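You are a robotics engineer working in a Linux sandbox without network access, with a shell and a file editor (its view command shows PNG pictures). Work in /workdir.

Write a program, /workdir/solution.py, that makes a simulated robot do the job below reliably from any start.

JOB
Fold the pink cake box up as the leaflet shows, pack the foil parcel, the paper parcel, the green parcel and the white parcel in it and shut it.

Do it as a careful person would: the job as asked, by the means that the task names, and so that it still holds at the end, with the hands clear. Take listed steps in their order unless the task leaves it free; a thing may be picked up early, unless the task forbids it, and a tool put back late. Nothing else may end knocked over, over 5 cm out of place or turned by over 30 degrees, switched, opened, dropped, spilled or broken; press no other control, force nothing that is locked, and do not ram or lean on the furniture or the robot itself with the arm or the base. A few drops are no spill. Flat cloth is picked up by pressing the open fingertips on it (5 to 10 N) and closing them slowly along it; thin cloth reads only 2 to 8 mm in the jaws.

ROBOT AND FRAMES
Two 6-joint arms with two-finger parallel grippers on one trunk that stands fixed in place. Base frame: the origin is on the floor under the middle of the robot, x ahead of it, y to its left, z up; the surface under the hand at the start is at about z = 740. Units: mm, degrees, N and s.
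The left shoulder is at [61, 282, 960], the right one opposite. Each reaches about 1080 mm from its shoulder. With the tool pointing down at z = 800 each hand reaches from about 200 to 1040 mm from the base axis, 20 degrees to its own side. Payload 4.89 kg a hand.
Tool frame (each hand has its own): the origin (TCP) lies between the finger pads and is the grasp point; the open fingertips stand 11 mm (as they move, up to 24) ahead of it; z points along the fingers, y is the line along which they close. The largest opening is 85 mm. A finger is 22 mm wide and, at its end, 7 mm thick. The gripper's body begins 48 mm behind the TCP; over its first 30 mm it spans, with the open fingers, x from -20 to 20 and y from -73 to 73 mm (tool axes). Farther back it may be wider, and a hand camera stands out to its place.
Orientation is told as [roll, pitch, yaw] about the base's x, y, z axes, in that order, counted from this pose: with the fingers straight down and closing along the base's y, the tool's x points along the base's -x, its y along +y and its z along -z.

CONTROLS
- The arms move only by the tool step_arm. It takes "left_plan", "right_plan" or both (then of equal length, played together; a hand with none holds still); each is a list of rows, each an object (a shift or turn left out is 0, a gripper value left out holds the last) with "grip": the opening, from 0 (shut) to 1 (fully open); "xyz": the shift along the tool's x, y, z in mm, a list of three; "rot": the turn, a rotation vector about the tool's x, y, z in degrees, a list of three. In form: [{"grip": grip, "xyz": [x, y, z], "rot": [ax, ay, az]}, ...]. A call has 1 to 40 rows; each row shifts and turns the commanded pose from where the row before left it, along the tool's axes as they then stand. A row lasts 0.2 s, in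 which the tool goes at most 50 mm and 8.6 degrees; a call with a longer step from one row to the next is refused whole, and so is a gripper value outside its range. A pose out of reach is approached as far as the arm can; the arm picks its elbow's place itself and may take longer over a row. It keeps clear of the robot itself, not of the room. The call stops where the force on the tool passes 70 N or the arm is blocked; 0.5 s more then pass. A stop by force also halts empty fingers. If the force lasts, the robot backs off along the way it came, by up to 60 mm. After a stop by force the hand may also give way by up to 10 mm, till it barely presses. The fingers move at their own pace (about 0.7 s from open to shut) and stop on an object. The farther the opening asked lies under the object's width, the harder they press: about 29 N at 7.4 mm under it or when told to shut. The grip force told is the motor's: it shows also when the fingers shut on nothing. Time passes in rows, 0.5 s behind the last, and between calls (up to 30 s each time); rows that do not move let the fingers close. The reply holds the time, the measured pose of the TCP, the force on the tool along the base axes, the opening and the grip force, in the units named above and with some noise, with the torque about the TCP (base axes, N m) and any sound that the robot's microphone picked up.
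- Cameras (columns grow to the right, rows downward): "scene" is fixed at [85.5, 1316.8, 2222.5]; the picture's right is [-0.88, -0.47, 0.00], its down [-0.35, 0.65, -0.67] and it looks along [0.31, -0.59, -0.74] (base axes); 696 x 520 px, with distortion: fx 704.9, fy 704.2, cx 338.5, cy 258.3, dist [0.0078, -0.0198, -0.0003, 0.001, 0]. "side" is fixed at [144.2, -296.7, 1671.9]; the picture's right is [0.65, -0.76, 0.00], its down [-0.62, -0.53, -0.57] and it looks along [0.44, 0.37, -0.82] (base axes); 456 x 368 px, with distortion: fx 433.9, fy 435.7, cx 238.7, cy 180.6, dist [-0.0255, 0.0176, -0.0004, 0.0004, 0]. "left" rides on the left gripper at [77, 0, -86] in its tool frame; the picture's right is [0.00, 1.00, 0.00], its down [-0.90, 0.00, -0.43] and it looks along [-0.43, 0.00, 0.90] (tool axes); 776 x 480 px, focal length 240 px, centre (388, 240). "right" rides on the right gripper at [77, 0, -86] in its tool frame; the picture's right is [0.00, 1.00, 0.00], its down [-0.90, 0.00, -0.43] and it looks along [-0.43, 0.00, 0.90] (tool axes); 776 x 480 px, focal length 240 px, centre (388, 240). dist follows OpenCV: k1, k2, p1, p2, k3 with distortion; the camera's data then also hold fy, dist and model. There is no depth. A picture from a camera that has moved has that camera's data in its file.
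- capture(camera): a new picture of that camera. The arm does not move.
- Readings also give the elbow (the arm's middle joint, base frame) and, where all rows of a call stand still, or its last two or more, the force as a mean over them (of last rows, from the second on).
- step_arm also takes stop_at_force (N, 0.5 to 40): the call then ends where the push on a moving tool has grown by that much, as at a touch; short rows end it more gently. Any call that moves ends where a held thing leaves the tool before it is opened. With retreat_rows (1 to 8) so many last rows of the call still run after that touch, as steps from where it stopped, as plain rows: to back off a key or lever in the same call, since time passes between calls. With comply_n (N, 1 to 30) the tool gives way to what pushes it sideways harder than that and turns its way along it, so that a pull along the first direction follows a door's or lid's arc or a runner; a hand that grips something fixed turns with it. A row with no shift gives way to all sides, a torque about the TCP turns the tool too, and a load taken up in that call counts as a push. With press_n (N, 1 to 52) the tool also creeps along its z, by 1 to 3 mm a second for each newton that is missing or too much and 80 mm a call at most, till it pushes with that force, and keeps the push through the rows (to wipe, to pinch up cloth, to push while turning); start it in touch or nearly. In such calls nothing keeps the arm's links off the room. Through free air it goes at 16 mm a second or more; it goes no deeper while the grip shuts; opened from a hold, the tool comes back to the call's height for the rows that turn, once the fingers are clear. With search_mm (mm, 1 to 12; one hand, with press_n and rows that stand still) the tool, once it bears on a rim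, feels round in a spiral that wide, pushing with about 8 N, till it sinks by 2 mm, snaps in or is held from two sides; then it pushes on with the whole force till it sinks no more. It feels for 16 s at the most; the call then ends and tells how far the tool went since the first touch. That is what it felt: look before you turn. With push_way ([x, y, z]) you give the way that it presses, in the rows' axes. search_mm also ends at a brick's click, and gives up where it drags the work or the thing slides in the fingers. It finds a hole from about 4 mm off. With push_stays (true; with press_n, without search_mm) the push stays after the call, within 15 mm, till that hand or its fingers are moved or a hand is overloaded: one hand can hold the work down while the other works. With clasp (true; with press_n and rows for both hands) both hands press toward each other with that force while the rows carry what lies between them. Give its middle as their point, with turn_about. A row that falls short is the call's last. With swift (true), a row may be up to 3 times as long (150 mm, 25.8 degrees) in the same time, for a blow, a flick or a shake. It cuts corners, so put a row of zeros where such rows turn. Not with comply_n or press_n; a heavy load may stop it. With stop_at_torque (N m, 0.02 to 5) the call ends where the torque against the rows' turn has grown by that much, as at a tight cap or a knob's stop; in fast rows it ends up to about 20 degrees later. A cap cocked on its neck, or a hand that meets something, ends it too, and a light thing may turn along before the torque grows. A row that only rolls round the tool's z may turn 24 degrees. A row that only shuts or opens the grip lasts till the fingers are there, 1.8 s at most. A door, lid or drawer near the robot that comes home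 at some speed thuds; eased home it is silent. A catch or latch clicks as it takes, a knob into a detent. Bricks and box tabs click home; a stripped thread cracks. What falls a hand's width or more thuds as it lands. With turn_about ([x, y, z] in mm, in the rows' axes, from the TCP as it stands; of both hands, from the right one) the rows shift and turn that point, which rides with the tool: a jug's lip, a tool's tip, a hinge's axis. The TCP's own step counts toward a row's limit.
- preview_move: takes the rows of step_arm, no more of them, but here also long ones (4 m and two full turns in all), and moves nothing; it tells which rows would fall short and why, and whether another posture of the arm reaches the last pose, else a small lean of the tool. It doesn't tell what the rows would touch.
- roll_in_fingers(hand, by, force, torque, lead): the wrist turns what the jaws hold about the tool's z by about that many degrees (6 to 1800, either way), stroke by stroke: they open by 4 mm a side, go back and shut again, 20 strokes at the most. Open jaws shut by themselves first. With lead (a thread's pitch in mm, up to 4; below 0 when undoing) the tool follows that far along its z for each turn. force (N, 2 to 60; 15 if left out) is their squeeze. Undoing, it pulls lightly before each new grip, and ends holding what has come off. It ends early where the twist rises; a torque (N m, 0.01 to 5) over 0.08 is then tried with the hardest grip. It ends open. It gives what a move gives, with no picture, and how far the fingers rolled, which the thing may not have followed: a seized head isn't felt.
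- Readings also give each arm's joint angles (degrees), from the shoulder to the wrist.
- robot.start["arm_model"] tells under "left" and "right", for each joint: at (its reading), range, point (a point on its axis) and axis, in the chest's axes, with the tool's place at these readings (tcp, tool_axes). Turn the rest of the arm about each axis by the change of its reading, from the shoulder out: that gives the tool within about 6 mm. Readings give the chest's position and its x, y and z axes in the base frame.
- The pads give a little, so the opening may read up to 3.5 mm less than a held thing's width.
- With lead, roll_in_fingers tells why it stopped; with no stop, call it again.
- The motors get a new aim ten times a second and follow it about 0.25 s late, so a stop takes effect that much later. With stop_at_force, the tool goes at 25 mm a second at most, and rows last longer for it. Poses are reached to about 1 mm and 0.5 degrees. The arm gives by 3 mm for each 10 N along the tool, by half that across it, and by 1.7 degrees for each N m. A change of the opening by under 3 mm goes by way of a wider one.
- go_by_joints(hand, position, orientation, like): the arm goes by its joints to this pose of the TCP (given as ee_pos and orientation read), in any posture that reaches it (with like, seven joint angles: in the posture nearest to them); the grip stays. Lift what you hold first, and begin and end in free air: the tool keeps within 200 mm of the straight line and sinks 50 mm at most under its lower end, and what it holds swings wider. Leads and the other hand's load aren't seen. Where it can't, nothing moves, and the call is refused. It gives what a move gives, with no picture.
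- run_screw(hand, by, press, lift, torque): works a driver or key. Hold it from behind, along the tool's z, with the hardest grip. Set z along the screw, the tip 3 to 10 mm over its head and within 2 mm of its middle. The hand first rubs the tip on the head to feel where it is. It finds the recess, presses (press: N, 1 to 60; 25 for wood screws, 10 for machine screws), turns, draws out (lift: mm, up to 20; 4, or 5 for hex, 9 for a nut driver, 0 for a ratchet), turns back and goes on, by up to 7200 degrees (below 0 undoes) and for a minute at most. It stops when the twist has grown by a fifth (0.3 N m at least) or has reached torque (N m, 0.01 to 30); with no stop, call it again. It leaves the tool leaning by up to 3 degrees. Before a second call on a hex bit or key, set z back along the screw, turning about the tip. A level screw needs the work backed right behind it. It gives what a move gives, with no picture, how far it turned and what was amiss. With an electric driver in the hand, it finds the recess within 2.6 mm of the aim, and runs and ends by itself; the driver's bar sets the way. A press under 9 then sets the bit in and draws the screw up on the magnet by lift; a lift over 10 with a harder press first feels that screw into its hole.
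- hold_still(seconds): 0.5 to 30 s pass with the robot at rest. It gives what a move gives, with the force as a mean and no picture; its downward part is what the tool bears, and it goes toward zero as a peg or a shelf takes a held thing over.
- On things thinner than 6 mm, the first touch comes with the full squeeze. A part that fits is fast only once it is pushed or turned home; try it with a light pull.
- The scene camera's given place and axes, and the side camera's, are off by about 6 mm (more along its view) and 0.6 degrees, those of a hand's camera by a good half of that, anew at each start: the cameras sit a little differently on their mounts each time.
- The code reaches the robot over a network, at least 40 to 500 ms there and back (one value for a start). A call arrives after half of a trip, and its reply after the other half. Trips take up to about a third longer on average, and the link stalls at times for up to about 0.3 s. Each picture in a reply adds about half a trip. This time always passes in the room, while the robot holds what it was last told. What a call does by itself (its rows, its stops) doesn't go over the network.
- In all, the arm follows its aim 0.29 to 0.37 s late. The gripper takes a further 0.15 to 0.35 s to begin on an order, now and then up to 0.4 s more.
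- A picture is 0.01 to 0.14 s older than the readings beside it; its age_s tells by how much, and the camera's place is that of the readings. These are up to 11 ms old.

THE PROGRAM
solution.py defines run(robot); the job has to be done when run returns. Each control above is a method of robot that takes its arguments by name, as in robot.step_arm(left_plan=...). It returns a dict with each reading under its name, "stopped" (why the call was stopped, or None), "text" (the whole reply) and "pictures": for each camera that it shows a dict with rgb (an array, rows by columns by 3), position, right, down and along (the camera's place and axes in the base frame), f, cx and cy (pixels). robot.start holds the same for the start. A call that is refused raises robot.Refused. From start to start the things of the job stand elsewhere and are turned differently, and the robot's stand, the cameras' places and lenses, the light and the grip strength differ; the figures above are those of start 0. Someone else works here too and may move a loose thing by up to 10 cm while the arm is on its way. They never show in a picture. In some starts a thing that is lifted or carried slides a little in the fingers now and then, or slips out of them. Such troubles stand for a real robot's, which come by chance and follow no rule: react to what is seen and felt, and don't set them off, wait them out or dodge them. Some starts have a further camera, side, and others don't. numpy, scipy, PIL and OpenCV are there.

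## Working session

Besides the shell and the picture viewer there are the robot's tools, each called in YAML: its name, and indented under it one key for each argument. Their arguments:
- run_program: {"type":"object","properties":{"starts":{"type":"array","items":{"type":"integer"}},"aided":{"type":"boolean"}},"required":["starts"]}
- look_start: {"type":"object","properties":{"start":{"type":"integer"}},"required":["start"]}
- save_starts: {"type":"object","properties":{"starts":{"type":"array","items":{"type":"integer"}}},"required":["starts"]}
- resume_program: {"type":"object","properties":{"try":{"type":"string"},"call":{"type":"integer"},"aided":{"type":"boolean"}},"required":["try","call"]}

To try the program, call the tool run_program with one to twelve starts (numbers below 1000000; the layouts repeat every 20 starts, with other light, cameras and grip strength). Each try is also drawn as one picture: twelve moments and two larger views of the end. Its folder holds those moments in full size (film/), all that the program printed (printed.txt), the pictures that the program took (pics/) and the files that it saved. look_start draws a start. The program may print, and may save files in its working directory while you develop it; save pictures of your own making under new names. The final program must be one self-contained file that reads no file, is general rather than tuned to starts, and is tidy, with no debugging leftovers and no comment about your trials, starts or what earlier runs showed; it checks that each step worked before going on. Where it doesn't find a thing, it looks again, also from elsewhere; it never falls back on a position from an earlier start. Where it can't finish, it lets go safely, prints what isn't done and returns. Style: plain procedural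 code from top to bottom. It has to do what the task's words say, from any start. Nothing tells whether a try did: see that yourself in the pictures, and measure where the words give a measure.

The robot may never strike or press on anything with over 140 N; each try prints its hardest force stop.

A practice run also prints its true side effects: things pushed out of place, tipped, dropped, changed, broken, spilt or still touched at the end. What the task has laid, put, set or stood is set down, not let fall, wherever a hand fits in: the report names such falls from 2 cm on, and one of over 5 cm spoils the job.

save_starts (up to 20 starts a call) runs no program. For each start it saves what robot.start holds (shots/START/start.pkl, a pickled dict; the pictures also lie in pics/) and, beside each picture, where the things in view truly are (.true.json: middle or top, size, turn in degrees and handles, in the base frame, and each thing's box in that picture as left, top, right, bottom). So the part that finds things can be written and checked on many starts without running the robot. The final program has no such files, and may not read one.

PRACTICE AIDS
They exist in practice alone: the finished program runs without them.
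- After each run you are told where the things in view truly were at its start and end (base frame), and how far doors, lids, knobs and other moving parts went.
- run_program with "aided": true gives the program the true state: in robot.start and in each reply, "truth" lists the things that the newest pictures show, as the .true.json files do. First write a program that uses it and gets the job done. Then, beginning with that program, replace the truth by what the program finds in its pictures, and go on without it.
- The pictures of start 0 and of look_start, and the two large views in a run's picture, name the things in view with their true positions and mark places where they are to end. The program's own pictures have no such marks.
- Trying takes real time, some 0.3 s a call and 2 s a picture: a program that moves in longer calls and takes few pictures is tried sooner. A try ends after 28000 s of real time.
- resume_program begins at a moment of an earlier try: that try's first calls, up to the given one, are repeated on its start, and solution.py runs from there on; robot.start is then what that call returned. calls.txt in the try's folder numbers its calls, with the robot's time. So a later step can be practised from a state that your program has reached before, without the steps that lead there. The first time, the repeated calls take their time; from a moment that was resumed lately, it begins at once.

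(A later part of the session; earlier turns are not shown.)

```bash
cd /workdir; cat src/f_fold.py
```

```text
# ---------------------------------------------------------------- leaflet step 2: front and back wall

def pry(hand, hinge, outward, length, axes, top=46):
    """Lifts a panel by the friction of a shut finger that presses on its edge."""
    def swing(first, last):
        def rim(angle):
            return length * (outward * cos(angle) + UP * sin(angle))
        start = tip_of(hand)
        press(hand, -outward, 14, [pose(start + rim(angle) - rim(first), axes) for angle in np.arange(last, first, -1.4)[::-1]])
        return tip_of(hand) - start

    outward = vec(*outward, 0)
    edge = vec(*hinge, 0) + outward * (length + 11)
    reach(hand, pose(edge + outward * 8 + UP * 35, axes, 0), 85)
    if move(hand, [pose(edge + outward * 8 + UP * 6, axes)], speed=5, stop_at_force=5):
        raise Trouble('the finger came down on something')
    if not move(hand, [pose(edge + outward * 7 - UP * 4, axes)], speed=0.7, stop_at_force=2):
        raise Trouble('the table was not felt')
    if not move(hand, [pose(edge - outward * 10 + UP * (tip_of(hand)[2] - 0.4), axes)], speed=0.6, stop_at_force=4):
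        return
    press(hand, -outward, 14)
    # The slant of the first stroke tells how far up the panel stood already.
    chord = swing(0, 22)
    angle = max(22, np.degrees(np.arctan2(-chord @ outward, chord[2])) + 7)
    if angle < top - 5:
        chord += swing(angle, top)
    if -chord @ outward > 0.75 * length:
        raise Trouble('the finger lost the edge')


def overhang(least=0):
    """How far the spot from which the front wall is pried lies beyond the table's safe part, or short of a least x."""
    x, y, _ = on_table(S.place, (-148, -55, 0))
    return max(np.polyval(S.front, y) + 12, least) - x


def pin_tray():
    """A shut finger holds the parcels' tray down, beside the parcels and away from the blank."""
    parcels = find_parcels(view_from('right', *S.cover[:2], 400, 0), S.cover, 220)
    if not parcels:
        raise Trouble('the tray was not found')
    middle = in_frame(S.place, np.mean([(*parcel.place[:2], 0) for parcel in parcels], axis=0))
    yaw = parcels[0].place[2] - S.place[2]
    spot = max((middle[:2] + way * vec(cos(yaw), sin(yaw)) for way in (-63, 63)), key=lambda spot: np.linalg.norm(spot - (150, 0)))
    hold_down('right', spot, tool(wrap(yaw + 90 - 30, 180) + 30), 9)


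def slide_blank():
    """Fingertips drag the flat blank out from under the tray, or away from the table's edge."""
    points = footprint()
    shifts = [vec(max(0, overhang(280) + 15) + dx, dy, 0) for dx in range(0, 41, 10) for dy in range(-55, 146, 10)]
    shift = min(shifts, key=lambda d: crowding(S.place + d, points) + np.linalg.norm(d))
    # The fingers slip on the card, the more so with the tray on it.
    shift = 1.35 * shift + unit(shift) * (10 if S.cover is None else 70)
    if S.cover is not None:
        pin_tray()
    hold_down('left', (110, 0), tool(90 - S.place[2], 0, 15), 20, opening=85)
    press('left', -UP, 20, [(S.aim['left'][0] + shift, S.aim['left'][1], None)])


def lift_front_wall():
    def at_edge(angle):
        return pose((-77 - 57 * cos(angle), -55, 1 + 57 * sin(angle)), tool())

    # The right hand comes and goes low, under the left arm.
    position, axes, _ = pose((-140, -55, 70), tool())
    aside = position + vec(30, -240, 0), axes, 0
    hold_down('left', (45, -55), tool(90, 28, 22) if S.place[2] < 40 else tool(-90, 32, 0), 30)
    move('right', [aside])
    try:
        pry('right', (-66, -55), (-1, 0), 63, tool())
        move('right', [at_edge(angle) for angle in range(55, 111, 5)], speed=5, stop_at_force=40)
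        wait(5)
        move('right', [at_edge(angle) for angle in range(100, 69, -10)] + [pose((-110, -55, 75), tool())], speed=5, stop_at_force=40)
    finally:
        move('right', [lifted(S.aim['right'], 90), pose((-130, -55, 78), tool()), aside])
    S.folds['front wall'] = 65


def carry_by_front_wall(goal, crease):
    """Pinches the raised front wall and slides the box to a place; there it may bend the wall over to set its crease."""
    def bent(angle):
        return pose(vec(-66, -40, 1) + 29 * vec(-cos(angle), 0, sin(angle)), turn((0, 1, 0), angle - 90) @ axes)

    axes = tool(90 if S.place[2] < 40 else -90)
    lean = 45 * cos(S.folds['front wall'])
    reach('right', pose((-66 - lean, -40, 30), axes, 85), 110)
    grip('right', 0)
    if not 1 < opening_of('right') < 4:
        raise Trouble('the front wall is not between the fingers')
    S.place[:2] = on_table(S.place, (-lean, 0, 0))[:2]
    S.folds['front wall'] = 88
    move('right', [pose((-66, -40, 30), axes, place=place) for place in free_route(S.place, goal)], speed=20, spin=6)
    S.place = goal.copy()
    if crease:
        move('right', [bent(angle) for angle in (100, 110, 120, 130, 140, 149)], spin=5)
        wait(20)
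        move('right', [bent(angle) for angle in (135, 120, 105, 90)], spin=5)
        S.folds.update({'left front ear': -8, 'right front ear': -8})
    else:
        move('right', [bent(85)])
    grip('right', 42)


def lift_wing():
    """Opens a gap under the right wing, by which the jaws can take it."""
    hold_down('left', (212, -15), tool(0, -10, 15), 30)
    pry('right', (212, -97.5), (0, -1), 57.5, tool(-90))
    move('right', [pose((212, -195, 40), tool(-90))], speed=10)
    S.folds['right wing'] = 25


def lift_lid():
    """Pinches the raised wing, and by it lifts the lid far enough for a finger to get under."""
    def by_wing(angle, opening=None):
        swing = turn((0, -1, 0), angle)
        return pose(vec(66, 0, 1) + swing @ (vec(146, -97.5, 0) + 26 * wing), swing @ axes, opening)

    wing = vec(0, -cos(60), sin(60))
    axes = pointing(-wing - vec(0.18, 0, 0), vec(-1, 0, 0))
    astride = shifted(by_wing(0), (0, -8, 2), 85)
    reach('right', backed(astride, 45, 85), 150)
    if move('right', [astride], speed=5, stop_at_force=5):
        raise Trouble('the fingers came down on something')
    move('right', [shifted(astride, opening=60)] + [by_wing(0, opening) for opening in (40, 20, 0, 0, 0)])
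    if not 1 < opening_of('right') < 4:
        raise Trouble('the wing is not between the fingers')
    move('right', [by_wing(angle) for angle in range(5, 51, 5)], speed=8)
    wait(5)
    move('right', [by_wing(angle) for angle in range(45, 24, -5)] + [by_wing(25, 45)] * 4, speed=8)
    move('right', [backed(S.aim['right'], 60)])
    S.folds.update({'back wall': 20, 'lid': 0, 'right wing': 30})


def fold_back_wall():
    """A finger under the lid swings it up, and then bends the back wall over to set its crease."""
    def behind(angle, radius=52, v=-50, to_u=25, to_v=-15):
        clear = 10 * min(1, angle / 20) * vec(sin(angle), 0, -cos(angle)) + UP * max(0, 9.5 - angle)
        return pose(vec(66 + radius * cos(angle), v, radius * sin(angle)) + clear, tool(-90, to_u, to_v), 0)

    hold_down('left', (-35, 0), tool(0, -15, 20), 25, slide=22)
    if lid_slope() < 12:
        lift_lid()
    if S.folds['back wall'] < 45:
        move('right', [lifted(S.aim['right'], 200), pose((212, -205, 150), tool(-90, 0, -38), 0), behind(10, 146, -190, 0, -38)])
        if move('right', [behind(5, 146, -140, 0, -45), behind(5, 146, -84, 0, -52)], speed=5, stop_at_force=8):
            raise Trouble('the finger did not get under the lid')
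        move('right', [behind(*step) for step in (
            (18, 148, -84, 3, -53), (30, 150, -84, 10, -53), (45, 150, -84, 20, -52), (60, 150, -84, 30, -48),
            (75, 150, -84, 35, -45), (90, 145, -84, 35, -42), (92, 60, -60, 30, -20), (100,))], speed=8)
    else:
        reach('right', pose((135, -215, 60), tool(-90, 25, -40), 0), 150)
        move('right', [pose((125, -60, 30), tool(-90, 35, -20)), behind(80), behind(100)], speed=8)
    move('right', [behind(angle) for angle in (109, 118, 127, 136, 145, 152, 160, 166)], speed=8)
    wait(20)
    move('right', [behind(angle) for angle in range(153, 80, -9)] + [pose((125, -60, 40), tool(-90, 35, -20))], speed=12)
    move('right', [pose((135, -215, 60), tool(-90, 25, -40))])
    S.folds.update({'back wall': 85, 'lid': -31, 'left back ear': -32, 'right back ear': -32})


# ---------------------------------------------------------------- leaflet step 3: ears

def fold_ear(s, end):
    """A shut finger sweeps the ear of the back (end 1) or front wall (end -1) inward."""
    hand = HAND[s]
    rising, inward, outward = vec(end * cos(82), 0, sin(82)), vec(-end * sin(82), 0, cos(82)), vec(0, s, 0)

    def against(angle, rise=0):
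        face = outward * sin(angle) - inward * cos(angle)
        tip = vec(end * 66, s * 103.5, 1 + rise) + rising * 18 + (outward * cos(angle) + inward * sin(angle)) * 46
        axes = tool(-90 * s, end * np.interp(angle, [-40, 0, 40, 90, 150], [12, 8, 0, -18, -28]),
                    s * np.interp(angle, [0, 60, 120, 170], [38, 33, 15, 5]))
        return pose(tip + face * (1 + np.hypot(7 * face[0], 11 * face[1])), axes, 0)

    first = -40 if end > 0 else -20
    beside = shifted(against(first), (end * 18, s * 4, 2), 0)
    reach(hand, shifted(beside, (0, s * 80, 30), 0), 110)
    move(hand, [beside])
    move(hand, [against(angle) for angle in range(first, 71, 10)], speed=12)
    for rise in (0, 4, 8):
        if not move(hand, [against(angle, rise) for angle in range(80, 141, 10)], speed=5, stop_at_force=5):
            break
        move(hand, [against(55)])
    else:
        raise Trouble('the ear is caught')
    wait(15)
    move(hand, [against(angle) for angle in range(130, 39, -10)], speed=12)
    move(hand, [shifted(S.aim[hand], (0, s * 50, 70))])


def fold_ears(s):
    hold_down(HAND[-s], (0, -s * 205), tool(90 * s, 0, -s * 20), 35, opening=85)
    for end, name in ((-1, f'{HAND[s]} front ear'), (1, f'{HAND[s]} back ear')):
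        if S.folds[name] < EAR_IN:
            fold_ear(s, end)
            S.folds[name] = 84


# ---------------------------------------------------------------- leaflet steps 4 and 5: side walls

def hold_floor(s):
    """The far hand pins the floor for work on this side."""
    hold_down(HAND[-s], (-4, -s * (15 if -s in S.locked else 24)), tool(0, 0, -s * 18), 28)


def raise_outer_wall(s):
    """Pries up the side's far end; a leaning finger then runs in under it like a ramp."""
    def under(v, z, lean):
        return pose((-8, s * v, z), tool(-90 * s, 0, s * lean))

    hand = HAND[s]
    hold_floor(s)
    if S.folds[f'{hand} outer wall'] < 15:
        pry(hand, (-8, s * 172), (0, s), 65.5, tool(-90 * s), top=53)
        wait(2)
        move(hand, [under(270, 45, 0)], speed=10)
    else:
        reach(hand, pose((-8, s * 270, 45), tool(-90 * s), 0), 150)
    move(hand, [under(262, 40, 38), under(255, 9.5, 38)], speed=10)
    if move(hand, [under(215, 10, 38)], speed=5, stop_at_force=8):
        raise Trouble('the finger did not get under the side wall')
    move(hand, [under(*step) for step in (
        (200, 11, 47), (185, 12, 47), (170, 15, 47), (152, 25, 47), (135, 40, 40), (122, 48, 30), (117, 50, 25))], speed=6)
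    wait(10)
    move(hand, [under(150, 35, 35), under(215, 40, 40), under(260, 90, 40)], speed=15)
    S.folds.update({f'{hand} outer wall': 55, f'{hand} inner wall': 22})


def roll_inner_wall(s):
    """Open jaws straddle the wall's ridge and close as they turn upright; the other hand presses the tabs home."""
    def astride(angle, out=0, up=0, slack=0):
        lean = (180 - angle) / 2
        opening = 100 * sin(lean) + 7 * cos(lean) - slack
        ridge = vec(0, s * (103.3 + out + slack / 2 * cos(lean)), 64 + up)
        tip = ridge + (50 * cos(lean) - 3.5 * sin(lean)) * vec(0, -s * sin(lean), -cos(lean))
        return pose(tip, tool(0, 0, s * lean), opening, tips(opening))

    def rolled(angle):
        out, slack = np.interp(angle, [100, 130, 170], [6, 4, 0]), np.interp(angle, [100, 160], [5, 0])
        return astride(angle, play * out, np.interp(angle, [90, 140, 180], [12 * (1 - play), 0, 6]), play * slack)

    hand, other, clicks = HAND[s], HAND[-s], S.clicks
    # An inner wall that has been rolled before no longer draws the outer one upright; the outer finger then has to.
    play = 0.2 if S.folds[f'{hand} wall top'] > 20 else 1
    hold_floor(s)
    reach(hand, astride(90, 160, 50), 160)
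    move(hand, [astride(90, 150, 25)])
    move(hand, [astride(90, *step) for step in ((95, 28), (55, 42), (28, 38), (10, 24), (3, 12), (7 * play, 14 - 10 * play, 3 * play))], speed=8)
    move(hand, [rolled(angle) for angle in (100, 110, 120, 130)], speed=3, spin=2.5)
    move(other, [backed(S.aim[other], 130)], speed=25)
    move(hand, [rolled(angle) for angle in (140, 150, 160, 170)], speed=3, spin=2.5)
    move(hand, [pose((0, s * 103.3, 26), tool(0, -38, 0), 12)], speed=5, spin=4)
    grip(hand, 8.5)
    if opening_of(hand) > 16:
        S.folds.update({f'{hand} wall top': 32, f'{hand} inner wall': 75})
        raise Trouble('the inner wall did not come down')
    axes = tool(45 * s, 8, -s * 25)
    move(other, [pose((36, s * 70, 125), axes, 0), pose((36, s * 101, 80), axes)], speed=20)
    move(other, [pose((36, s * 101, 55), axes)], speed=1, stop_at_force=3)
    # The tabs drop into their slots somewhere between a loose and a firm hold on the wall.
    for force, openings in ((20, (4, 9)), (32, (4, 9, 0, 7.5)), (12, (4,)), (45, (7.5, 0, 9)), (12, (0,)), (52, (8, 0, 7))):
        if S.clicks < clicks + 2:
            press(other, -UP, force, [S.aim[other]] * 6, push_stays=True)
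        for opening in openings:
            if S.clicks < clicks + 2:
                grip(hand, opening)
    if S.clicks > clicks or S.folds[f'{hand} outer wall'] > 80:
        S.locked.add(s)
        S.folds.update({f'{hand} {name}': 90 for name in ('outer wall', 'wall top', 'inner wall', 'front ear', 'back ear')})
    else:
        S.folds.update({f'{hand} wall top': 32, f'{hand} inner wall': 75})
    move(other, [pose((36, s * 70, 125), axes), pose((0, -s * 150, 200), axes)])
    grip(hand, 70)
    move(hand, [pose((0, s * 110, 125), tool(0, -20, 0))], speed=15)


def pinch_side_wall(s, lean=-20, spot=(-15, 42)):
    reach(HAND[s], pose((spot[0], s * 103.3, spot[1]), tool(0, lean, 0), 42), 130)
    grip(HAND[s], 0)
    if not 4 < opening_of(HAND[s]) < 10:
        raise Trouble('the side wall is not between the fingers')


def carry_by_side_wall(s, goal):
    pinch_side_wall(s)
    move(HAND[s], [pose((-15, s * 103.3, 42), tool(0, -20, 0), place=place) for place in free_route(S.place, goal)], speed=15, spin=4)
    S.place = goal.copy()


# ---------------------------------------------------------------- leaflet step 6: wings and tuck flap

def slope(angle):
    """The direction in the u-z plane that rises at this angle from +u."""
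    return vec(cos(angle), 0, sin(angle))


def lid_slope():
    return S.folds['back wall'] + S.folds['lid']


def on_lid(angle, distance):
    """A point on the middle line of the lid, when that stands at this slope."""
    return vec(69.5, 0, 65) + slope(angle) * distance


def bend_by_fork(hand, forked, first, top):
    """Nearly shut jaws take a panel and turn it about its crease, far enough for it to stay folded."""
    reach(hand, backed(forked(first), 70, 68), 290)
    move(hand, [shifted(forked(first), opening=68)])
    grip(hand, 4)
    move(hand, [forked(angle) for angle in np.linspace(first, top, 20)], speed=10, spin=4)
    wait(15)
    move(hand, [forked(angle) for angle in np.linspace(top, 0.59 * top, 10)], speed=10, spin=5)
    grip(hand, 26)
    move(hand, [backed(S.aim[hand], 70)])


def fold_wing(s):
    def forked(angle):
        wing = vec(0, s * cos(angle), 0) + slope(lid + 90) * sin(angle)
        return pose(on_lid(lid, 88) + vec(0, s * 97.5, 0) + wing * 32, pointing(-slope(lid) - wing, wing - slope(lid)))

    lid = max(58, lid_slope())
    pinch_side_wall(-s, -20 if s < 0 else -35)
    bend_by_fork(HAND[s], forked, S.folds[f'{HAND[s]} wing'], 154)
    S.folds[f'{HAND[s]} wing'] = 88


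def fold_flap():
    def forked(angle):
        lid = np.interp(angle, [0, 115], [58, 30])
        return pose(on_lid(lid, 129.6) + slope(lid + angle) * 32, pointing(-slope(lid + angle), vec(0, 1, 0)))

    pinch_side_wall(-1, -35)
    bend_by_fork('left', forked, S.folds['flap'], 115)
    S.folds.update({'flap': 64, 'lid': -35})


# ---------------------------------------------------------------- leaflet step 7: the lid

def jaws_at(rear_tip, back, opening):
    """Jaws that open along u: the rear finger's inner edge at a point, the hand's back at a slope."""
    return pose(rear_tip + slope(back + 90) * opening / 2, pointing(-slope(back), vec(0, 1, 0)), opening, tips(opening))


def behind_lid(angle, distance):
    return on_lid(angle, distance) + slope(angle - 90) * 0.8 + vec(1, 0, 0)


def over_crease(lid, flap, down_flap=38):
    """Jaws astride the flap's crease, the rear finger on the lid and the front one on the flap."""
    rear = behind_lid(lid, 85)
    span = behind_lid(lid, 129.6) + slope(lid + flap) * down_flap + slope(lid + flap - 90) * 0.8 - rear
    return jaws_at(rear, np.degrees(np.arctan2(span[2], span[0])) % 360 - 90, np.linalg.norm(span))


def swing_lid_over():
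    """While one hand holds the box, a finger pushes the lid over till the wings have gone in."""
    def pushing(lid):
        back = np.interp(lid, [50, 90, 125, 148], [78, 70, 58, 60])
        rear = behind_lid(lid, np.interp(lid, [70, 125], [112, 85])) if lid > back else behind_lid(lid, 131) - slope(back) * 18
        return jaws_at(rear + slope(back - 90) * 8, back, 0)

    pinch_side_wall(-1, -50, (-28, 52))
    first = min(lid_slope(), 110)
    reach('left', shifted(pushing(first), (25, 0, 0), 0), 290)
    move('left', [pushing(lid) for lid in np.linspace(first, 120, 14)], speed=10)
    move('left', [pushing(lid) for lid in (124, 128, 132)], speed=5)
    move('left', [jaws_at(behind_lid(132, 85), 41, opening) for opening in range(5, 81, 5)], speed=8, spin=4)
    move('left', [over_crease(132, 62), over_crease(134, 72)], speed=4, spin=3)
    back_off('right', 45)
    move('right', [pose((-60, -230, 110), tool(0, -20, -20))])


def shut_lid():
    """Jaws astride the crease curl the flap in behind the front wall; the rear finger then presses the lid down."""
    if lid_slope() < 125:
        swing_lid_over()
    elif lid_slope() < 160:
        reach('left', backed(over_crease(lid_slope(), 55), 30, 80), 250)
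    else:
        reach('left', jaws_at(vec(-2, 0, 110), 85, 78), 250)
    # A shut finger behind the back wall keeps the box from sliding away.
    aside, near = pose((110, -170, 70), tool(-90, 15, -35), 0), pose((100, -20, 45), tool(-90, 33, -38))
    reach('right', aside, 150)
    move('right', [near], speed=20)
    move('right', [shifted(near, (-24, 20, -7))], speed=4)
    if lid_slope() < 160:
        for lid, flap, down_flap in ((142, 80, 38), (148, 90, 38), (152, 104, 34), (158, 108, 30), (164, 102, 30)):
            move('left', [over_crease(lid, flap, down_flap)] * 3, speed=3, spin=2)
        for height, back, opening in ((84, 108, 54), (78, 98, 60), (73, 90, 68), (70, 85, 78)):
            move('left', [jaws_at(vec(-11, 0, height), back, opening)] * 3, speed=2, spin=2)
    move('left', [shifted(S.aim['left'], (0, 0, 55 - tip_of('left')[2]))], speed=1, stop_at_force=15)
    wait(20)
    move('left', [shifted(S.aim['left'], (0, 0, 25))], speed=3)
    move('right', [near, aside], speed=20)
    S.folds.update({'back wall': 90, 'lid': 90, 'flap': 90})
```

```bash
cd /workdir; ./mk final; python3 -m py_compile solution.py && wc -l solution.py; python3 -m pyflakes solution.py 2>&1 | head; grep -nE "open\(|pickle|truth" solution.py | head; cp -r src dev/src_053; timeout 500 python3 dev/mock2.py 3 2>&1 | tail -8 | cut -c1-200; ./mk final
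```

```text
1371 solution.py
python3.13: No module named pyflakes
   route [520. 200.   0.] -> [465. 162.  10.] mid [492. 181.   5.] crowd [0. 0. 0. 0. 0. 0. 0.]
While trying to pack the foil parcel: the fingers did not get round the parcel
While trying to pack the foil parcel: the fingers did not get round the parcel
While trying to pack the foil parcel: the fingers did not get round the parcel
While trying to pack the foil parcel: the fingers did not get round the parcel
While trying to pack the foil parcel: the fingers did not get round the parcel
While trying to pack the foil parcel: the fingers did not get round the parcel
Not done, nor what follows it: pack the foil parcel
```

```bash
cd /workdir; cat dev/mock2.py | head -90
```

```text
"""kinematic dry run of the final program, with made-up perception"""
import sys,os,glob; sys.path.insert(0,'/workdir/dev')
import numpy as np, mock, world, kin
for f in sorted(glob.glob('/workdir/src/*.py')): exec(compile(open(f).read(),f,'exec'))
np.set_printoptions(precision=0,suppress=True,linewidth=200)
LAY={0:(616,230,-9),1:(466,247,55),2:(435,213,-25),3:(491,273,7),4:(575,193,-23),5:(451,199,-1),6:(550,264,16),7:(567,245,99),8:(494,174,2),9:(479,164,-30),10:(551,243,125),11:(482,299,-13),12:(512,260,-31),13:(422,107,-34),14:(470,261,-18),15:(450,220,-21),16:(555,188,102),17:(409,170,-16),18:(545,197,90),19:(557,260,-26)}
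class M(mock.Mock):
    def step_arm(s,**kw):
        import io,contextlib
        b=io.StringIO()
        with contextlib.redirect_stdout(b): r=super().step_arm(**kw)
        fr=[f for f in __import__('inspect').stack() if '/src/' in f.filename and 'b_move' not in f.filename][0]
        if b.getvalue(): print('  ',WHAT[0],'|',fr.function,fr.lineno,b.getvalue().split(' ',2)[2].strip())
        if kw.get('stop_at_force',9)<4.5 and fr.function not in('pack','finger_into_box'): r.update(stopped='x',text='as much as was asked')
        if fr.function=='roll_inner_wall' and 'press_n' in kw: r['text']='heard: click, click'
        for h in('left','right'):
            if h+'_plan' in kw and kw[h+'_plan'][-1].get('grip') is not None:
                w={'carry_by_front_wall':2,'lift_lid':2,'pinch_side_wall':6.8,'pack':35}.get(fr.function,0); s.r[h+'_width']=r[h+'_width']=max(w,r[h+'_width']) if r[h+'_width']<w else r[h+'_width']
        return r
WHAT=['']
def snap(hand): return None
def survey():
    wide_views(0); x,y,_=on_table(LAY[N],(70,0,0)); view_from('left',x-110,y,470,0); view_from('left',min(x,560),y+110,450,-90); travel({})
    S.place=vec(*LAY[N]); S.front=(0,{17:278,12:326,3:326,0:378}.get(N,230))
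    m=np.zeros(CELLS.shape[:2],np.uint8); P=lambda p:np.round((np.asarray(p)[:,::-1]-[-400,160])/4).astype(np.int32)
    cv2.fillPoly(m,[P(world.tray(N)[2])],1); l=np.reshape(mock.LEAF[N],(2,2)); e=unit(l[1]-l[0]); n=vec(e[1],-e[0])*200
    cv2.fillPoly(m,[P([l[0],l[1],l[1]+n,l[0]+n])],1); m=cv2.dilate(m,np.ones((7,7),np.uint8)); S.room=4*cv2.distanceTransform(1-m,cv2.DIST_L2,5)
    S.cover=on_table(S.place,(230,-120,0)) if N==13 and not SLID else None
    if SLID: S.place=S.place+SLID[0]
def measure_box(views,place,folds,creases): return S.place,S.folds,1
def pink_covered(*a): return 1
def to_plane(*a): return np.zeros((1,3))
_press=press
def press(hand,d,f,way=None,**k):
    if WHAT[0].startswith('slide') and way: SLID.append(way[0][0]-S.aim[hand][0]); print('   slide',SLID[0])
    _press(hand,d,f,way,**k)
def off_centre(parcel): return 0
def find_parcels(view,middle,span):
    T=world.truth(N)
    if span==110: return [SimpleNamespace(place=np.r_[on_table(S.place,(4,v,0))[:2],S.place[2]]) for k,v in IN.items()]
    return [SimpleNamespace(name=k,merit=1,place=vec(*T[k+' parcel']['centre'][:2],T[k+' parcel']['yaw']),size=LYING) for k in SEATS if k not in IN]
SEATS=dict(foil=35,paper=-35,green=8,white=-19)
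_insist=insist
def insist(what,is_done,act,check):
    WHAT[0]=what
    if what==os.environ.get('UNTIL'): raise GiveUp('until')
    def acting():
        act()
        if what.startswith('pack'): k=what.split()[2]; IN[k]=SEATS[k]
        if act is spread_pair: IN.update(foil=74,paper=-74)
        if act is nudge_third: IN.update(green=37)
    _insist(what,is_done,acting,check)
_fr=free_route
def free_route(a,b):
    r=_fr(a,b); P=footprint(); print('   route',a,'->',b,'mid',r[12],'crowd',np.array([crowding(p,P) for p in r[::4]])); return r
for N in map(int,sys.argv[1:]):
    print('layout',N); IN={}; SLID=[]; run(M(N))
```

```bash
cd /workdir; sed -i "s/not in('pack','finger_into_box')/not in('pack','finger_into_box','grasp','lower_to')/; s/'pack':35}/'pack':35,'grasp':35}/" dev/mock2.py; timeout 500 python3 dev/mock2.py 3 2>&1 | tail -3 | cut -c1-200; ./mk final
```

```text
While trying to pack the paper parcel: the parcel came down on something
While trying to pack the paper parcel: the parcel came down on something
Not done, nor what follows it: pack the paper parcel
```

run_program:
  starts: [100,101,102,103,104,105,106,107,108,109,110,111]
  aided: false

```text
start 100: the program ran to its end; ended at 1511 s after 463 calls; force stops 0; side effects: none; picture: runs/053_start100/film.png
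truly, at the start (base frame, mm): pink cake box middle [616.0, 230.0, 741.0], turned -99.0 degrees; foil parcel middle [575.0, -91.0, 754.0], turned 163.0 degrees; pink cake box inside top [620.0, 230.0, 742.0], turned -99.0 degrees; paper parcel middle [559.0, -150.0, 754.0], turned 162.0 degrees; green parcel middle [542.0, -210.0, 754.0], turned 161.0 degrees; white parcel middle [526.0, -270.0, 754.0], turned 160.0 degrees; pink cake box front wall middle [519.0, 245.0, 741.0], turned to 0.0 degrees (shut 90.0, open 0.0); pink cake box right front ear middle [500.0, 113.0, 741.0], turned to -0.0 degrees (shut 90.0, open 0.0); pink cake box right outer wall middle [595.0, 94.0, 741.0], turned to 0.0 degrees (shut 90.0, open 0.0); pink cake box left front ear middle [541.0, 376.0, 741.0], turned to -0.0 degrees (shut 90.0, open 0.0); pink cake box right wall top middle [590.0, 60.0, 741.0], turned to 0.0 degrees (shut 90.0, open 0.0); pink cake box left outer wall middle [637.0, 367.0, 741.0], turned to 0.0 degrees (shut 90.0, open 0.0); pink cake box back wall middle [713.0, 215.0, 741.0], turned to -0.0 degrees (shut 90.0, open 0.0); pink cake box right inner wall middle [585.0, 26.0, 741.0], turned to 0.0 degrees (shut 90.0, open 0.0); serving tray middle [550.0, -180.0, 745.0], turned 162.0 degrees; pink cake box right back ear middle [691.0, 84.0, 741.0], turned to 0.0 degrees (shut 90.0, open 0.0)
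truly, at the end (base frame, mm): pink cake box middle [460.0, 149.0, 741.0], turned -78.0 degrees; foil parcel middle [446.0, 220.0, 752.0], turned -167.0 degrees; pink cake box inside top [464.0, 150.0, 742.0], turned -78.0 degrees; paper parcel middle [479.0, 78.0, 752.0], turned -169.0 degrees; green parcel middle [457.0, 185.0, 752.0], turned -167.0 degrees; white parcel middle [467.0, 129.0, 752.0], turned -168.0 degrees; serving tray middle [550.0, -180.0, 745.0], turned 162.0 degrees; pink cake box right wall top middle [481.0, 47.0, 805.0], turned to 82.4 degrees (shut 90.0, open 0.0); pink cake box right front ear middle [443.0, 39.0, 774.0], turned to 89.6 degrees (shut 90.0, open 0.0); pink cake box right lid wing middle [479.0, 53.0, 778.0], turned to 89.1 degrees (shut 90.0, open 0.0); pink cake box right outer wall middle [482.0, 45.0, 773.0], turned to 89.6 degrees (shut 90.0, open 0.0); pink cake box right inner wall middle [481.0, 50.0, 774.0], turned to 96.9 degrees (shut 90.0, open 0.0); pink cake box right back ear middle [516.0, 55.0, 771.0], turned to 89.6 degrees (shut 90.0, open 0.0); pink cake box lid middle [460.0, 149.0, 803.0], turned to 90.6 degrees (shut 90.0, open 0.0)
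truly, parts that move: pink cake box front wall turns from 90 (shut) to 0 (open) degrees: 0 at the start, 0 to 149.1 on the way, 84.9 at the end; pink cake box right front ear turns from 90 (shut) to 0 (open) degrees: -0 at the start, -19.7 to 141.2 on the way, 89.6 at the end; pink cake box right outer wall turns from 90 (shut) to 0 (open) degrees: 0 at the start, -0.2 to 90.4 on the way, 89.6 at the end; pink cake box left front ear turns from 90 (shut) to 0 (open) degrees: -0 at the start, -19.7 to 140.7 on the way, 89.6 at the end; pink cake box right wall top turns from 90 (shut) to 0 (open) degrees: 0 at the start, -0.6 to 89.1 on the way, 82.4 at the end; pink cake box left outer wall turns from 90 (shut) to 0 (open) degrees: 0 at the start, -0.1 to 90.4 on the way, 89.6 at the end; pink cake box back wall turns from 90 (shut) to 0 (open) degrees: -0 at the start, -0.1 to 157.8 on the way, 91.2 at the end; pink cake box right inner wall turns from 90 (shut) to 0 (open) degrees: 0 at the start, 0 to 124 on the way, 96.9 at the end
The box is folded, packed and shut.

start 101: the program ran to its end; ended at 1446 s after 462 calls; force stops 0; side effects: none; picture: runs/053_start101/film.png
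truly, at the start (base frame, mm): pink cake box middle [466.0, 247.0, 741.0], turned -35.0 degrees; foil parcel middle [748.0, -115.0, 754.0], turned 95.0 degrees; pink cake box inside top [468.0, 251.0, 742.0], turned -35.0 degrees; paper parcel middle [687.0, -122.0, 754.0], turned 94.0 degrees; green parcel middle [625.0, -129.0, 754.0], turned 93.0 degrees; white parcel middle [564.0, -136.0, 754.0], turned 92.0 degrees; serving tray middle [656.0, -125.0, 745.0], turned 94.0 degrees; pink cake box back wall middle [523.0, 327.0, 741.0], turned to -0.0 degrees (shut 90.0, open 0.0); pink cake box right outer wall middle [579.0, 167.0, 741.0], turned to 0.0 degrees (shut 90.0, open 0.0); pink cake box front wall middle [409.0, 168.0, 741.0], turned to 0.0 degrees (shut 90.0, open 0.0); pink cake box right back ear middle [631.0, 249.0, 741.0], turned to 0.0 degrees (shut 90.0, open 0.0); pink cake box right wall top middle [606.0, 147.0, 741.0], turned to 0.0 degrees (shut 90.0, open 0.0); pink cake box right front ear middle [518.0, 91.0, 741.0], turned to -0.0 degrees (shut 90.0, open 0.0); pink cake box left outer wall middle [354.0, 327.0, 741.0], turned to 0.0 degrees (shut 90.0, open 0.0); pink cake box right inner wall middle [634.0, 128.0, 741.0], turned to 0.0 degrees (shut 90.0, open 0.0); pink cake box lid middle [579.0, 406.0, 741.0], turned to 0.0 degrees (shut 90.0, open 0.0)
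truly, at the end (base frame, mm): pink cake box middle [453.0, 156.0, 741.0], turned -80.0 degrees; foil parcel middle [444.0, 227.0, 752.0], turned 11.0 degrees; pink cake box inside top [457.0, 156.0, 742.0], turned -80.0 degrees; paper parcel middle [469.0, 83.0, 752.0], turned 9.0 degrees; green parcel middle [454.0, 193.0, 752.0], turned 12.0 degrees; white parcel middle [463.0, 137.0, 752.0], turned 11.0 degrees; pink cake box right wall top middle [471.0, 53.0, 805.0], turned to 85.7 degrees (shut 90.0, open 0.0); pink cake box right front ear middle [432.0, 47.0, 774.0], turned to 89.6 degrees (shut 90.0, open 0.0); pink cake box right outer wall middle [471.0, 51.0, 773.0], turned to 89.6 degrees (shut 90.0, open 0.0); pink cake box right lid wing middle [468.0, 59.0, 778.0], turned to 89.1 degrees (shut 90.0, open 0.0); pink cake box right inner wall middle [470.0, 56.0, 774.0], turned to 93.7 degrees (shut 90.0, open 0.0); pink cake box right back ear middle [506.0, 60.0, 771.0], turned to 89.6 degrees (shut 90.0, open 0.0); serving tray middle [656.0, -125.0, 745.0], turned 94.0 degrees
truly, parts that move: pink cake box back wall turns from 90 (shut) to 0 (open) degrees: -0 at the start, -0.1 to 155.5 on the way, 91.2 at the end; pink cake box right outer wall turns from 90 (shut) to 0 (open) degrees: 0 at the start, -0.2 to 90.4 on the way, 89.6 at the end; pink cake box front wall turns from 90 (shut) to 0 (open) degrees: 0 at the start, 0 to 148.8 on the way, 85.1 at the end; pink cake box right back ear turns from 90 (shut) to 0 (open) degrees: 0 at the start, -50.6 to 139.9 on the way, 89.6 at the end; pink cake box right wall top turns from 90 (shut) to 0 (open) degrees: 0 at the start, -0.6 to 91.3 on the way, 85.7 at the end; pink cake box right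 front ear turns from 90 (shut) to 0 (open) degrees: -0 at the start, -18.9 to 142.3 on the way, 89.6 at the end; pink cake box left outer wall turns from 90 (shut) to 0 (open) degrees: 0 at the start, -0.1 to 90.4 on the way, 89.5 at the end; pink cake box right inner wall turns from 90 (shut) to 0 (open) degrees: 0 at the start, 0 to 125 on the way, 93.7 at the end
The box is folded, packed and shut.

start 102: the program ran to its end; ended at 1543 s after 483 calls; force stops 0; side effects: none; picture: runs/053_start102/film.png
truly, at the start (base frame, mm): pink cake box middle [435.0, 213.0, 741.0], turned -115.0 degrees; foil parcel middle [418.0, -214.0, 754.0], turned -55.0 degrees; pink cake box inside top [439.0, 211.0, 742.0], turned -115.0 degrees; paper parcel middle [468.0, -176.0, 754.0], turned -56.0 degrees; green parcel middle [518.0, -139.0, 754.0], turned -57.0 degrees; white parcel middle [567.0, -102.0, 754.0], turned -58.0 degrees; pink cake box left lid wing middle [665.0, 239.0, 741.0], turned to 0.0 degrees (shut 90.0, open 0.0); pink cake box left back ear middle [579.0, 292.0, 741.0], turned to 0.0 degrees (shut 90.0, open 0.0); pink cake box lid middle [612.0, 130.0, 741.0], turned to 0.0 degrees (shut 90.0, open 0.0); pink cake box back wall middle [524.0, 171.0, 741.0], turned to -0.0 degrees (shut 90.0, open 0.0); pink cake box left outer wall middle [494.0, 338.0, 741.0], turned to 0.0 degrees (shut 90.0, open 0.0); pink cake box left wall top middle [508.0, 369.0, 741.0], turned to 0.0 degrees (shut 90.0, open 0.0); pink cake box left inner wall middle [523.0, 399.0, 741.0], turned to 0.0 degrees (shut 90.0, open 0.0); pink cake box tuck flap middle [697.0, 90.0, 741.0], turned to -0.0 degrees (shut 90.0, open 0.0); serving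 tray middle [493.0, -158.0, 745.0], turned -56.0 degrees; blue dish cloth middle [640.0, -498.0, 759.0], its own corners [[735.0, -559.0, 743.0], [688.0, -467.0, 742.0], [603.0, -407.0, 741.0], [598.0, -608.0, 742.0]], 26% lying open
truly, at the end (base frame, mm): pink cake box middle [453.0, 153.0, 741.0], turned -80.0 degrees; foil parcel middle [444.0, 225.0, 752.0], turned 11.0 degrees; pink cake box inside top [456.0, 153.0, 742.0], turned -80.0 degrees; paper parcel middle [469.0, 81.0, 752.0], turned 10.0 degrees; green parcel middle [452.0, 190.0, 752.0], turned 12.0 degrees; white parcel middle [459.0, 133.0, 752.0], turned 11.0 degrees; serving tray middle [493.0, -158.0, 745.0], turned -56.0 degrees; pink cake box right wall top middle [470.0, 50.0, 805.0], turned to 85.8 degrees (shut 90.0, open 0.0); pink cake box right front ear middle [432.0, 44.0, 774.0], turned to 89.6 degrees (shut 90.0, open 0.0); pink cake box right lid wing middle [468.0, 56.0, 778.0], turned to 89.1 degrees (shut 90.0, open 0.0); pink cake box right outer wall middle [471.0, 48.0, 773.0], turned to 89.6 degrees (shut 90.0, open 0.0); pink cake box right inner wall middle [470.0, 53.0, 774.0], turned to 93.5 degrees (shut 90.0, open 0.0); pink cake box right back ear middle [506.0, 57.0, 771.0], turned to 89.6 degrees (shut 90.0, open 0.0); pink cake box lid middle [452.0, 152.0, 803.0], turned to 90.6 degrees (shut 90.0, open 0.0)
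truly, parts that move: pink cake box left lid wing turns from 90 (shut) to 0 (open) degrees: 0 at the start, 0 to 147.7 on the way, 89.1 at the end; pink cake box left back ear turns from 90 (shut) to 0 (open) degrees: 0 at the start, -29.3 to 139 on the way, 89.6 at the end; pink cake box lid turns from 90 (shut) to 0 (open) degrees: 0 at the start, -55 to 90.6 on the way, 90.6 at the end; pink cake box back wall turns from 90 (shut) to 0 (open) degrees: -0 at the start, -0.1 to 156.3 on the way, 91.2 at the end; pink cake box left outer wall turns from 90 (shut) to 0 (open) degrees: 0 at the start, -0.1 to 90.4 on the way, 89.6 at the end; pink cake box left wall top turns from 90 (shut) to 0 (open) degrees: 0 at the start, -0.6 to 89.8 on the way, 86.5 at the end; pink cake box left inner wall turns from 90 (shut) to 0 (open) degrees: 0 at the start, 0 to 131.1 on the way, 92.6 at the end; pink cake box tuck flap turns from 90 (shut) to 0 (open) degrees: -0 at the start, -13.8 to 114.8 on the way, 88.9 at the end
The box is folded, packed and shut.

start 103: the program ran to its end; ended at 1410 s after 464 calls; force stops 0; side effects: none; picture: runs/053_start103/film.png
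truly, at the start (base frame, mm): pink cake box middle [491.0, 273.0, 741.0], turned -84.0 degrees; foil parcel middle [670.0, -20.0, 754.0], turned 171.0 degrees; pink cake box inside top [495.0, 274.0, 742.0], turned -84.0 degrees; paper parcel middle [662.0, -82.0, 754.0], turned 170.0 degrees; green parcel middle [655.0, -143.0, 754.0], turned 169.0 degrees; white parcel middle [648.0, -205.0, 754.0], turned 168.0 degrees; serving tray middle [658.0, -112.0, 745.0], turned 170.0 degrees; pink cake box back wall middle [588.0, 284.0, 741.0], turned to -0.0 degrees (shut 90.0, open 0.0); pink cake box lid middle [684.0, 295.0, 741.0], turned to 0.0 degrees (shut 90.0, open 0.0); pink cake box left back ear middle [572.0, 416.0, 741.0], turned to 0.0 degrees (shut 90.0, open 0.0); pink cake box left lid wing middle [673.0, 416.0, 741.0], turned to 0.0 degrees (shut 90.0, open 0.0); pink cake box left outer wall middle [475.0, 411.0, 741.0], turned to 0.0 degrees (shut 90.0, open 0.0); pink cake box right back ear middle [601.0, 152.0, 741.0], turned to 0.0 degrees (shut 90.0, open 0.0); pink cake box left wall top middle [472.0, 445.0, 741.0], turned to 0.0 degrees (shut 90.0, open 0.0); pink cake box right inner wall middle [513.0, 69.0, 741.0], turned to 0.0 degrees (shut 90.0, open 0.0); pink cake box right lid wing middle [700.0, 174.0, 741.0], turned to 0.0 degrees (shut 90.0, open 0.0)
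truly, at the end (base frame, mm): pink cake box middle [458.0, 147.0, 741.0], turned -80.0 degrees; foil parcel middle [449.0, 218.0, 752.0], turned -169.0 degrees; pink cake box inside top [462.0, 147.0, 742.0], turned -80.0 degrees; paper parcel middle [474.0, 72.0, 752.0], turned -172.0 degrees; green parcel middle [454.0, 183.0, 752.0], turned -169.0 degrees; white parcel middle [468.0, 127.0, 752.0], turned -170.0 degrees; pink cake box right wall top middle [477.0, 45.0, 805.0], turned to 84.8 degrees (shut 90.0, open 0.0); pink cake box right front ear middle [438.0, 38.0, 774.0], turned to 89.6 degrees (shut 90.0, open 0.0); pink cake box right lid wing middle [474.0, 50.0, 778.0], turned to 89.1 degrees (shut 90.0, open 0.0); pink cake box right outer wall middle [477.0, 42.0, 773.0], turned to 89.6 degrees (shut 90.0, open 0.0); pink cake box right inner wall middle [476.0, 47.0, 774.0], turned to 94.5 degrees (shut 90.0, open 0.0); pink cake box right back ear middle [512.0, 51.0, 771.0], turned to 89.6 degrees (shut 90.0, open 0.0); serving tray middle [658.0, -112.0, 745.0], turned 170.0 degrees; red tea towel middle [458.0, -452.0, 758.0], its own corners [[450.0, -553.0, 741.0], [399.0, -440.0, 743.0], [418.0, -353.0, 745.0], [564.0, -444.0, 741.0]], 21% lying open; pink cake box lid middle [458.0, 147.0, 803.0], turned to 90.6 degrees (shut 90.0, open 0.0)
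truly, parts that move: pink cake box back wall turns from 90 (shut) to 0 (open) degrees: -0 at the start, -0.1 to 157.5 on the way, 91.2 at the end; pink cake box lid turns from 90 (shut) to 0 (open) degrees: 0 at the start, -55.8 to 90.6 on the way, 90.6 at the end; pink cake box left back ear turns from 90 (shut) to 0 (open) degrees: 0 at the start, -31.9 to 140.1 on the way, 89.6 at the end; pink cake box left lid wing turns from 90 (shut) to 0 (open) degrees: 0 at the start, 0 to 145.4 on the way, 89.1 at the end; pink cake box left outer wall turns from 90 (shut) to 0 (open) degrees: 0 at the start, -0.1 to 90.4 on the way, 89.6 at the end; pink cake box right back ear turns from 90 (shut) to 0 (open) degrees: 0 at the start, -58.2 to 139.5 on the way, 89.6 at the end; pink cake box left wall top turns from 90 (shut) to 0 (open) degrees: 0 at the start, -0.7 to 89.1 on the way, 84.5 at the end; pink cake box right inner wall turns from 90 (shut) to 0 (open) degrees: 0 at the start, 0 to 125.2 on the way, 94.5 at the end
The box is folded, packed and shut.

start 104: the program ran to its end; ended at 1433 s after 468 calls; force stops 0; side effects: none; picture: runs/053_start104/film.png
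truly, at the start (base frame, mm): pink cake box middle [575.0, 193.0, 741.0], turned -113.0 degrees; foil parcel middle [546.0, -113.0, 754.0], turned -142.0 degrees; pink cake box inside top [579.0, 192.0, 742.0], turned -113.0 degrees; paper parcel middle [586.0, -160.0, 754.0], turned -143.0 degrees; green parcel middle [626.0, -208.0, 754.0], turned -144.0 degrees; white parcel middle [665.0, -255.0, 754.0], turned -145.0 degrees; serving tray middle [605.0, -184.0, 745.0], turned -143.0 degrees; blue dish cloth middle [690.0, -497.0, 759.0], its own corners [[785.0, -558.0, 743.0], [738.0, -466.0, 742.0], [653.0, -406.0, 741.0], [649.0, -608.0, 742.0]], 26% lying open; pink cake box front wall middle [486.0, 232.0, 741.0], turned to 0.0 degrees (shut 90.0, open 0.0); pink cake box right front ear middle [434.0, 109.0, 741.0], turned to -0.0 degrees (shut 90.0, open 0.0); pink cake box right outer wall middle [521.0, 67.0, 741.0], turned to 0.0 degrees (shut 90.0, open 0.0); pink cake box back wall middle [665.0, 154.0, 741.0], turned to -0.0 degrees (shut 90.0, open 0.0); pink cake box left front ear middle [540.0, 354.0, 741.0], turned to -0.0 degrees (shut 90.0, open 0.0); pink cake box left outer wall middle [630.0, 320.0, 741.0], turned to 0.0 degrees (shut 90.0, open 0.0); pink cake box right wall top middle [507.0, 35.0, 741.0], turned to 0.0 degrees (shut 90.0, open 0.0); pink cake box right back ear middle [611.0, 33.0, 741.0], turned to 0.0 degrees (shut 90.0, open 0.0)
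truly, at the end (base frame, mm): pink cake box middle [453.0, 154.0, 741.0], turned -79.0 degrees; foil parcel middle [443.0, 225.0, 752.0], turned -168.0 degrees; pink cake box inside top [457.0, 154.0, 742.0], turned -79.0 degrees; paper parcel middle [475.0, 80.0, 752.0], turned -170.0 degrees; green parcel middle [452.0, 191.0, 752.0], turned -168.0 degrees; white parcel middle [462.0, 134.0, 752.0], turned -169.0 degrees; pink cake box right wall top middle [473.0, 52.0, 805.0], turned to 82.9 degrees (shut 90.0, open 0.0); serving tray middle [605.0, -184.0, 745.0], turned -143.0 degrees; pink cake box right front ear middle [434.0, 44.0, 774.0], turned to 89.6 degrees (shut 90.0, open 0.0); pink cake box right lid wing middle [470.0, 57.0, 778.0], turned to 89.1 degrees (shut 90.0, open 0.0); pink cake box right outer wall middle [473.0, 50.0, 773.0], turned to 89.6 degrees (shut 90.0, open 0.0); pink cake box right inner wall middle [472.0, 55.0, 774.0], turned to 96.4 degrees (shut 90.0, open 0.0); pink cake box right back ear middle [508.0, 59.0, 771.0], turned to 89.6 degrees (shut 90.0, open 0.0); pink cake box lid middle [453.0, 154.0, 803.0], turned to 90.6 degrees (shut 90.0, open 0.0)
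truly, parts that move: pink cake box front wall turns from 90 (shut) to 0 (open) degrees: 0 at the start, 0 to 148.9 on the way, 84.7 at the end; pink cake box right front ear turns from 90 (shut) to 0 (open) degrees: -0 at the start, -19.2 to 141.5 on the way, 89.6 at the end; pink cake box right outer wall turns from 90 (shut) to 0 (open) degrees: 0 at the start, -0.8 to 90.4 on the way, 89.6 at the end; pink cake box back wall turns from 90 (shut) to 0 (open) degrees: -0 at the start, -0.1 to 155.9 on the way, 91.2 at the end; pink cake box left front ear turns from 90 (shut) to 0 (open) degrees: -0 at the start, -19.3 to 141.6 on the way, 89.6 at the end; pink cake box left outer wall turns from 90 (shut) to 0 (open) degrees: 0 at the start, -0.1 to 90.4 on the way, 89.6 at the end; pink cake box right wall top turns from 90 (shut) to 0 (open) degrees: 0 at the start, -0.7 to 89.1 on the way, 82.9 at the end; pink cake box right back ear turns from 90 (shut) to 0 (open) degrees: 0 at the start, -52.4 to 137.4 on the way, 89.6 at the end
The box is folded, packed and shut.

start 105: the program ran to its end; ended at 1496 s after 461 calls; force stops 0; side effects: none; picture: runs/053_start105/film.png
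truly, at the start (base frame, mm): pink cake box middle [451.0, 199.0, 741.0], turned -91.0 degrees; foil parcel middle [745.0, -232.0, 754.0], turned 65.0 degrees; pink cake box inside top [455.0, 199.0, 742.0], turned -91.0 degrees; paper parcel middle [688.0, -208.0, 754.0], turned 64.0 degrees; green parcel middle [632.0, -183.0, 754.0], turned 63.0 degrees; white parcel middle [575.0, -159.0, 754.0], turned 62.0 degrees; serving tray middle [660.0, -195.0, 745.0], turned 64.0 degrees; pink cake box left lid wing middle [651.0, 318.0, 741.0], turned to 0.0 degrees (shut 90.0, open 0.0); pink cake box left back ear middle [550.0, 331.0, 741.0], turned to 0.0 degrees (shut 90.0, open 0.0); pink cake box lid middle [646.0, 196.0, 741.0], turned to 0.0 degrees (shut 90.0, open 0.0); blue dish cloth middle [640.0, -498.0, 759.0], its own corners [[735.0, -559.0, 743.0], [688.0, -467.0, 742.0], [603.0, -407.0, 741.0], [598.0, -608.0, 742.0]], 26% lying open; pink cake box tuck flap middle [740.0, 194.0, 741.0], turned to -0.0 degrees (shut 90.0, open 0.0); pink cake box back wall middle [550.0, 197.0, 741.0], turned to -0.0 degrees (shut 90.0, open 0.0); cake box leaflet middle [846.0, 535.0, 873.0], turned -78.0 degrees; red tea towel middle [408.0, -502.0, 758.0], its own corners [[400.0, -603.0, 741.0], [349.0, -490.0, 743.0], [368.0, -403.0, 745.0], [514.0, -494.0, 741.0]], 21% lying open; pink cake box right inner wall middle [448.0, -7.0, 741.0], turned to 0.0 degrees (shut 90.0, open 0.0)
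truly, at the end (base frame, mm): pink cake box middle [456.0, 151.0, 741.0], turned -79.0 degrees; foil parcel middle [446.0, 223.0, 752.0], turned 11.0 degrees; pink cake box inside top [460.0, 152.0, 742.0], turned -79.0 degrees; paper parcel middle [473.0, 76.0, 752.0], turned 9.0 degrees; green parcel middle [455.0, 189.0, 752.0], turned 11.0 degrees; white parcel middle [464.0, 132.0, 752.0], turned 10.0 degrees; pink cake box right wall top middle [476.0, 49.0, 805.0], turned to 82.5 degrees (shut 90.0, open 0.0); pink cake box right front ear middle [437.0, 42.0, 774.0], turned to 89.6 degrees (shut 90.0, open 0.0); pink cake box right outer wall middle [476.0, 47.0, 773.0], turned to 89.6 degrees (shut 90.0, open 0.0); pink cake box right lid wing middle [473.0, 55.0, 778.0], turned to 90.2 degrees (shut 90.0, open 0.0); pink cake box right inner wall middle [475.0, 52.0, 774.0], turned to 96.8 degrees (shut 90.0, open 0.0); pink cake box right back ear middle [511.0, 56.0, 771.0], turned to 89.6 degrees (shut 90.0, open 0.0); serving tray middle [660.0, -195.0, 745.0], turned 64.0 degrees; pink cake box lid middle [456.0, 151.0, 803.0], turned to 90.6 degrees (shut 90.0, open 0.0)
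truly, parts that move: pink cake box left lid wing turns from 90 (shut) to 0 (open) degrees: 0 at the start, 0 to 148.2 on the way, 89.1 at the end; pink cake box left back ear turns from 90 (shut) to 0 (open) degrees: 0 at the start, -28.3 to 139.1 on the way, 89.6 at the end; pink cake box lid turns from 90 (shut) to 0 (open) degrees: 0 at the start, -53.9 to 90.6 on the way, 90.6 at the end; pink cake box tuck flap turns from 90 (shut) to 0 (open) degrees: -0 at the start, -23.5 to 118.8 on the way, 88.9 at the end; pink cake box back wall turns from 90 (shut) to 0 (open) degrees: -0 at the start, -0.1 to 155.9 on the way, 91.2 at the end; pink cake box right inner wall turns from 90 (shut) to 0 (open) degrees: 0 at the start, 0 to 125.1 on the way, 96.8 at the end; pink cake box right wall top turns from 90 (shut) to 0 (open) degrees: 0 at the start, -0.6 to 88.3 on the way, 82.5 at the end; pink cake box right back ear turns from 90 (shut) to 0 (open) degrees: 0 at the start, -52.3 to 138.9 on the way, 89.6 at the end
The box is folded, packed and shut.

start 106: the program ran to its end; ended at 1375 s after 464 calls; force stops 0; side effects: none; picture: runs/053_start106/film.png
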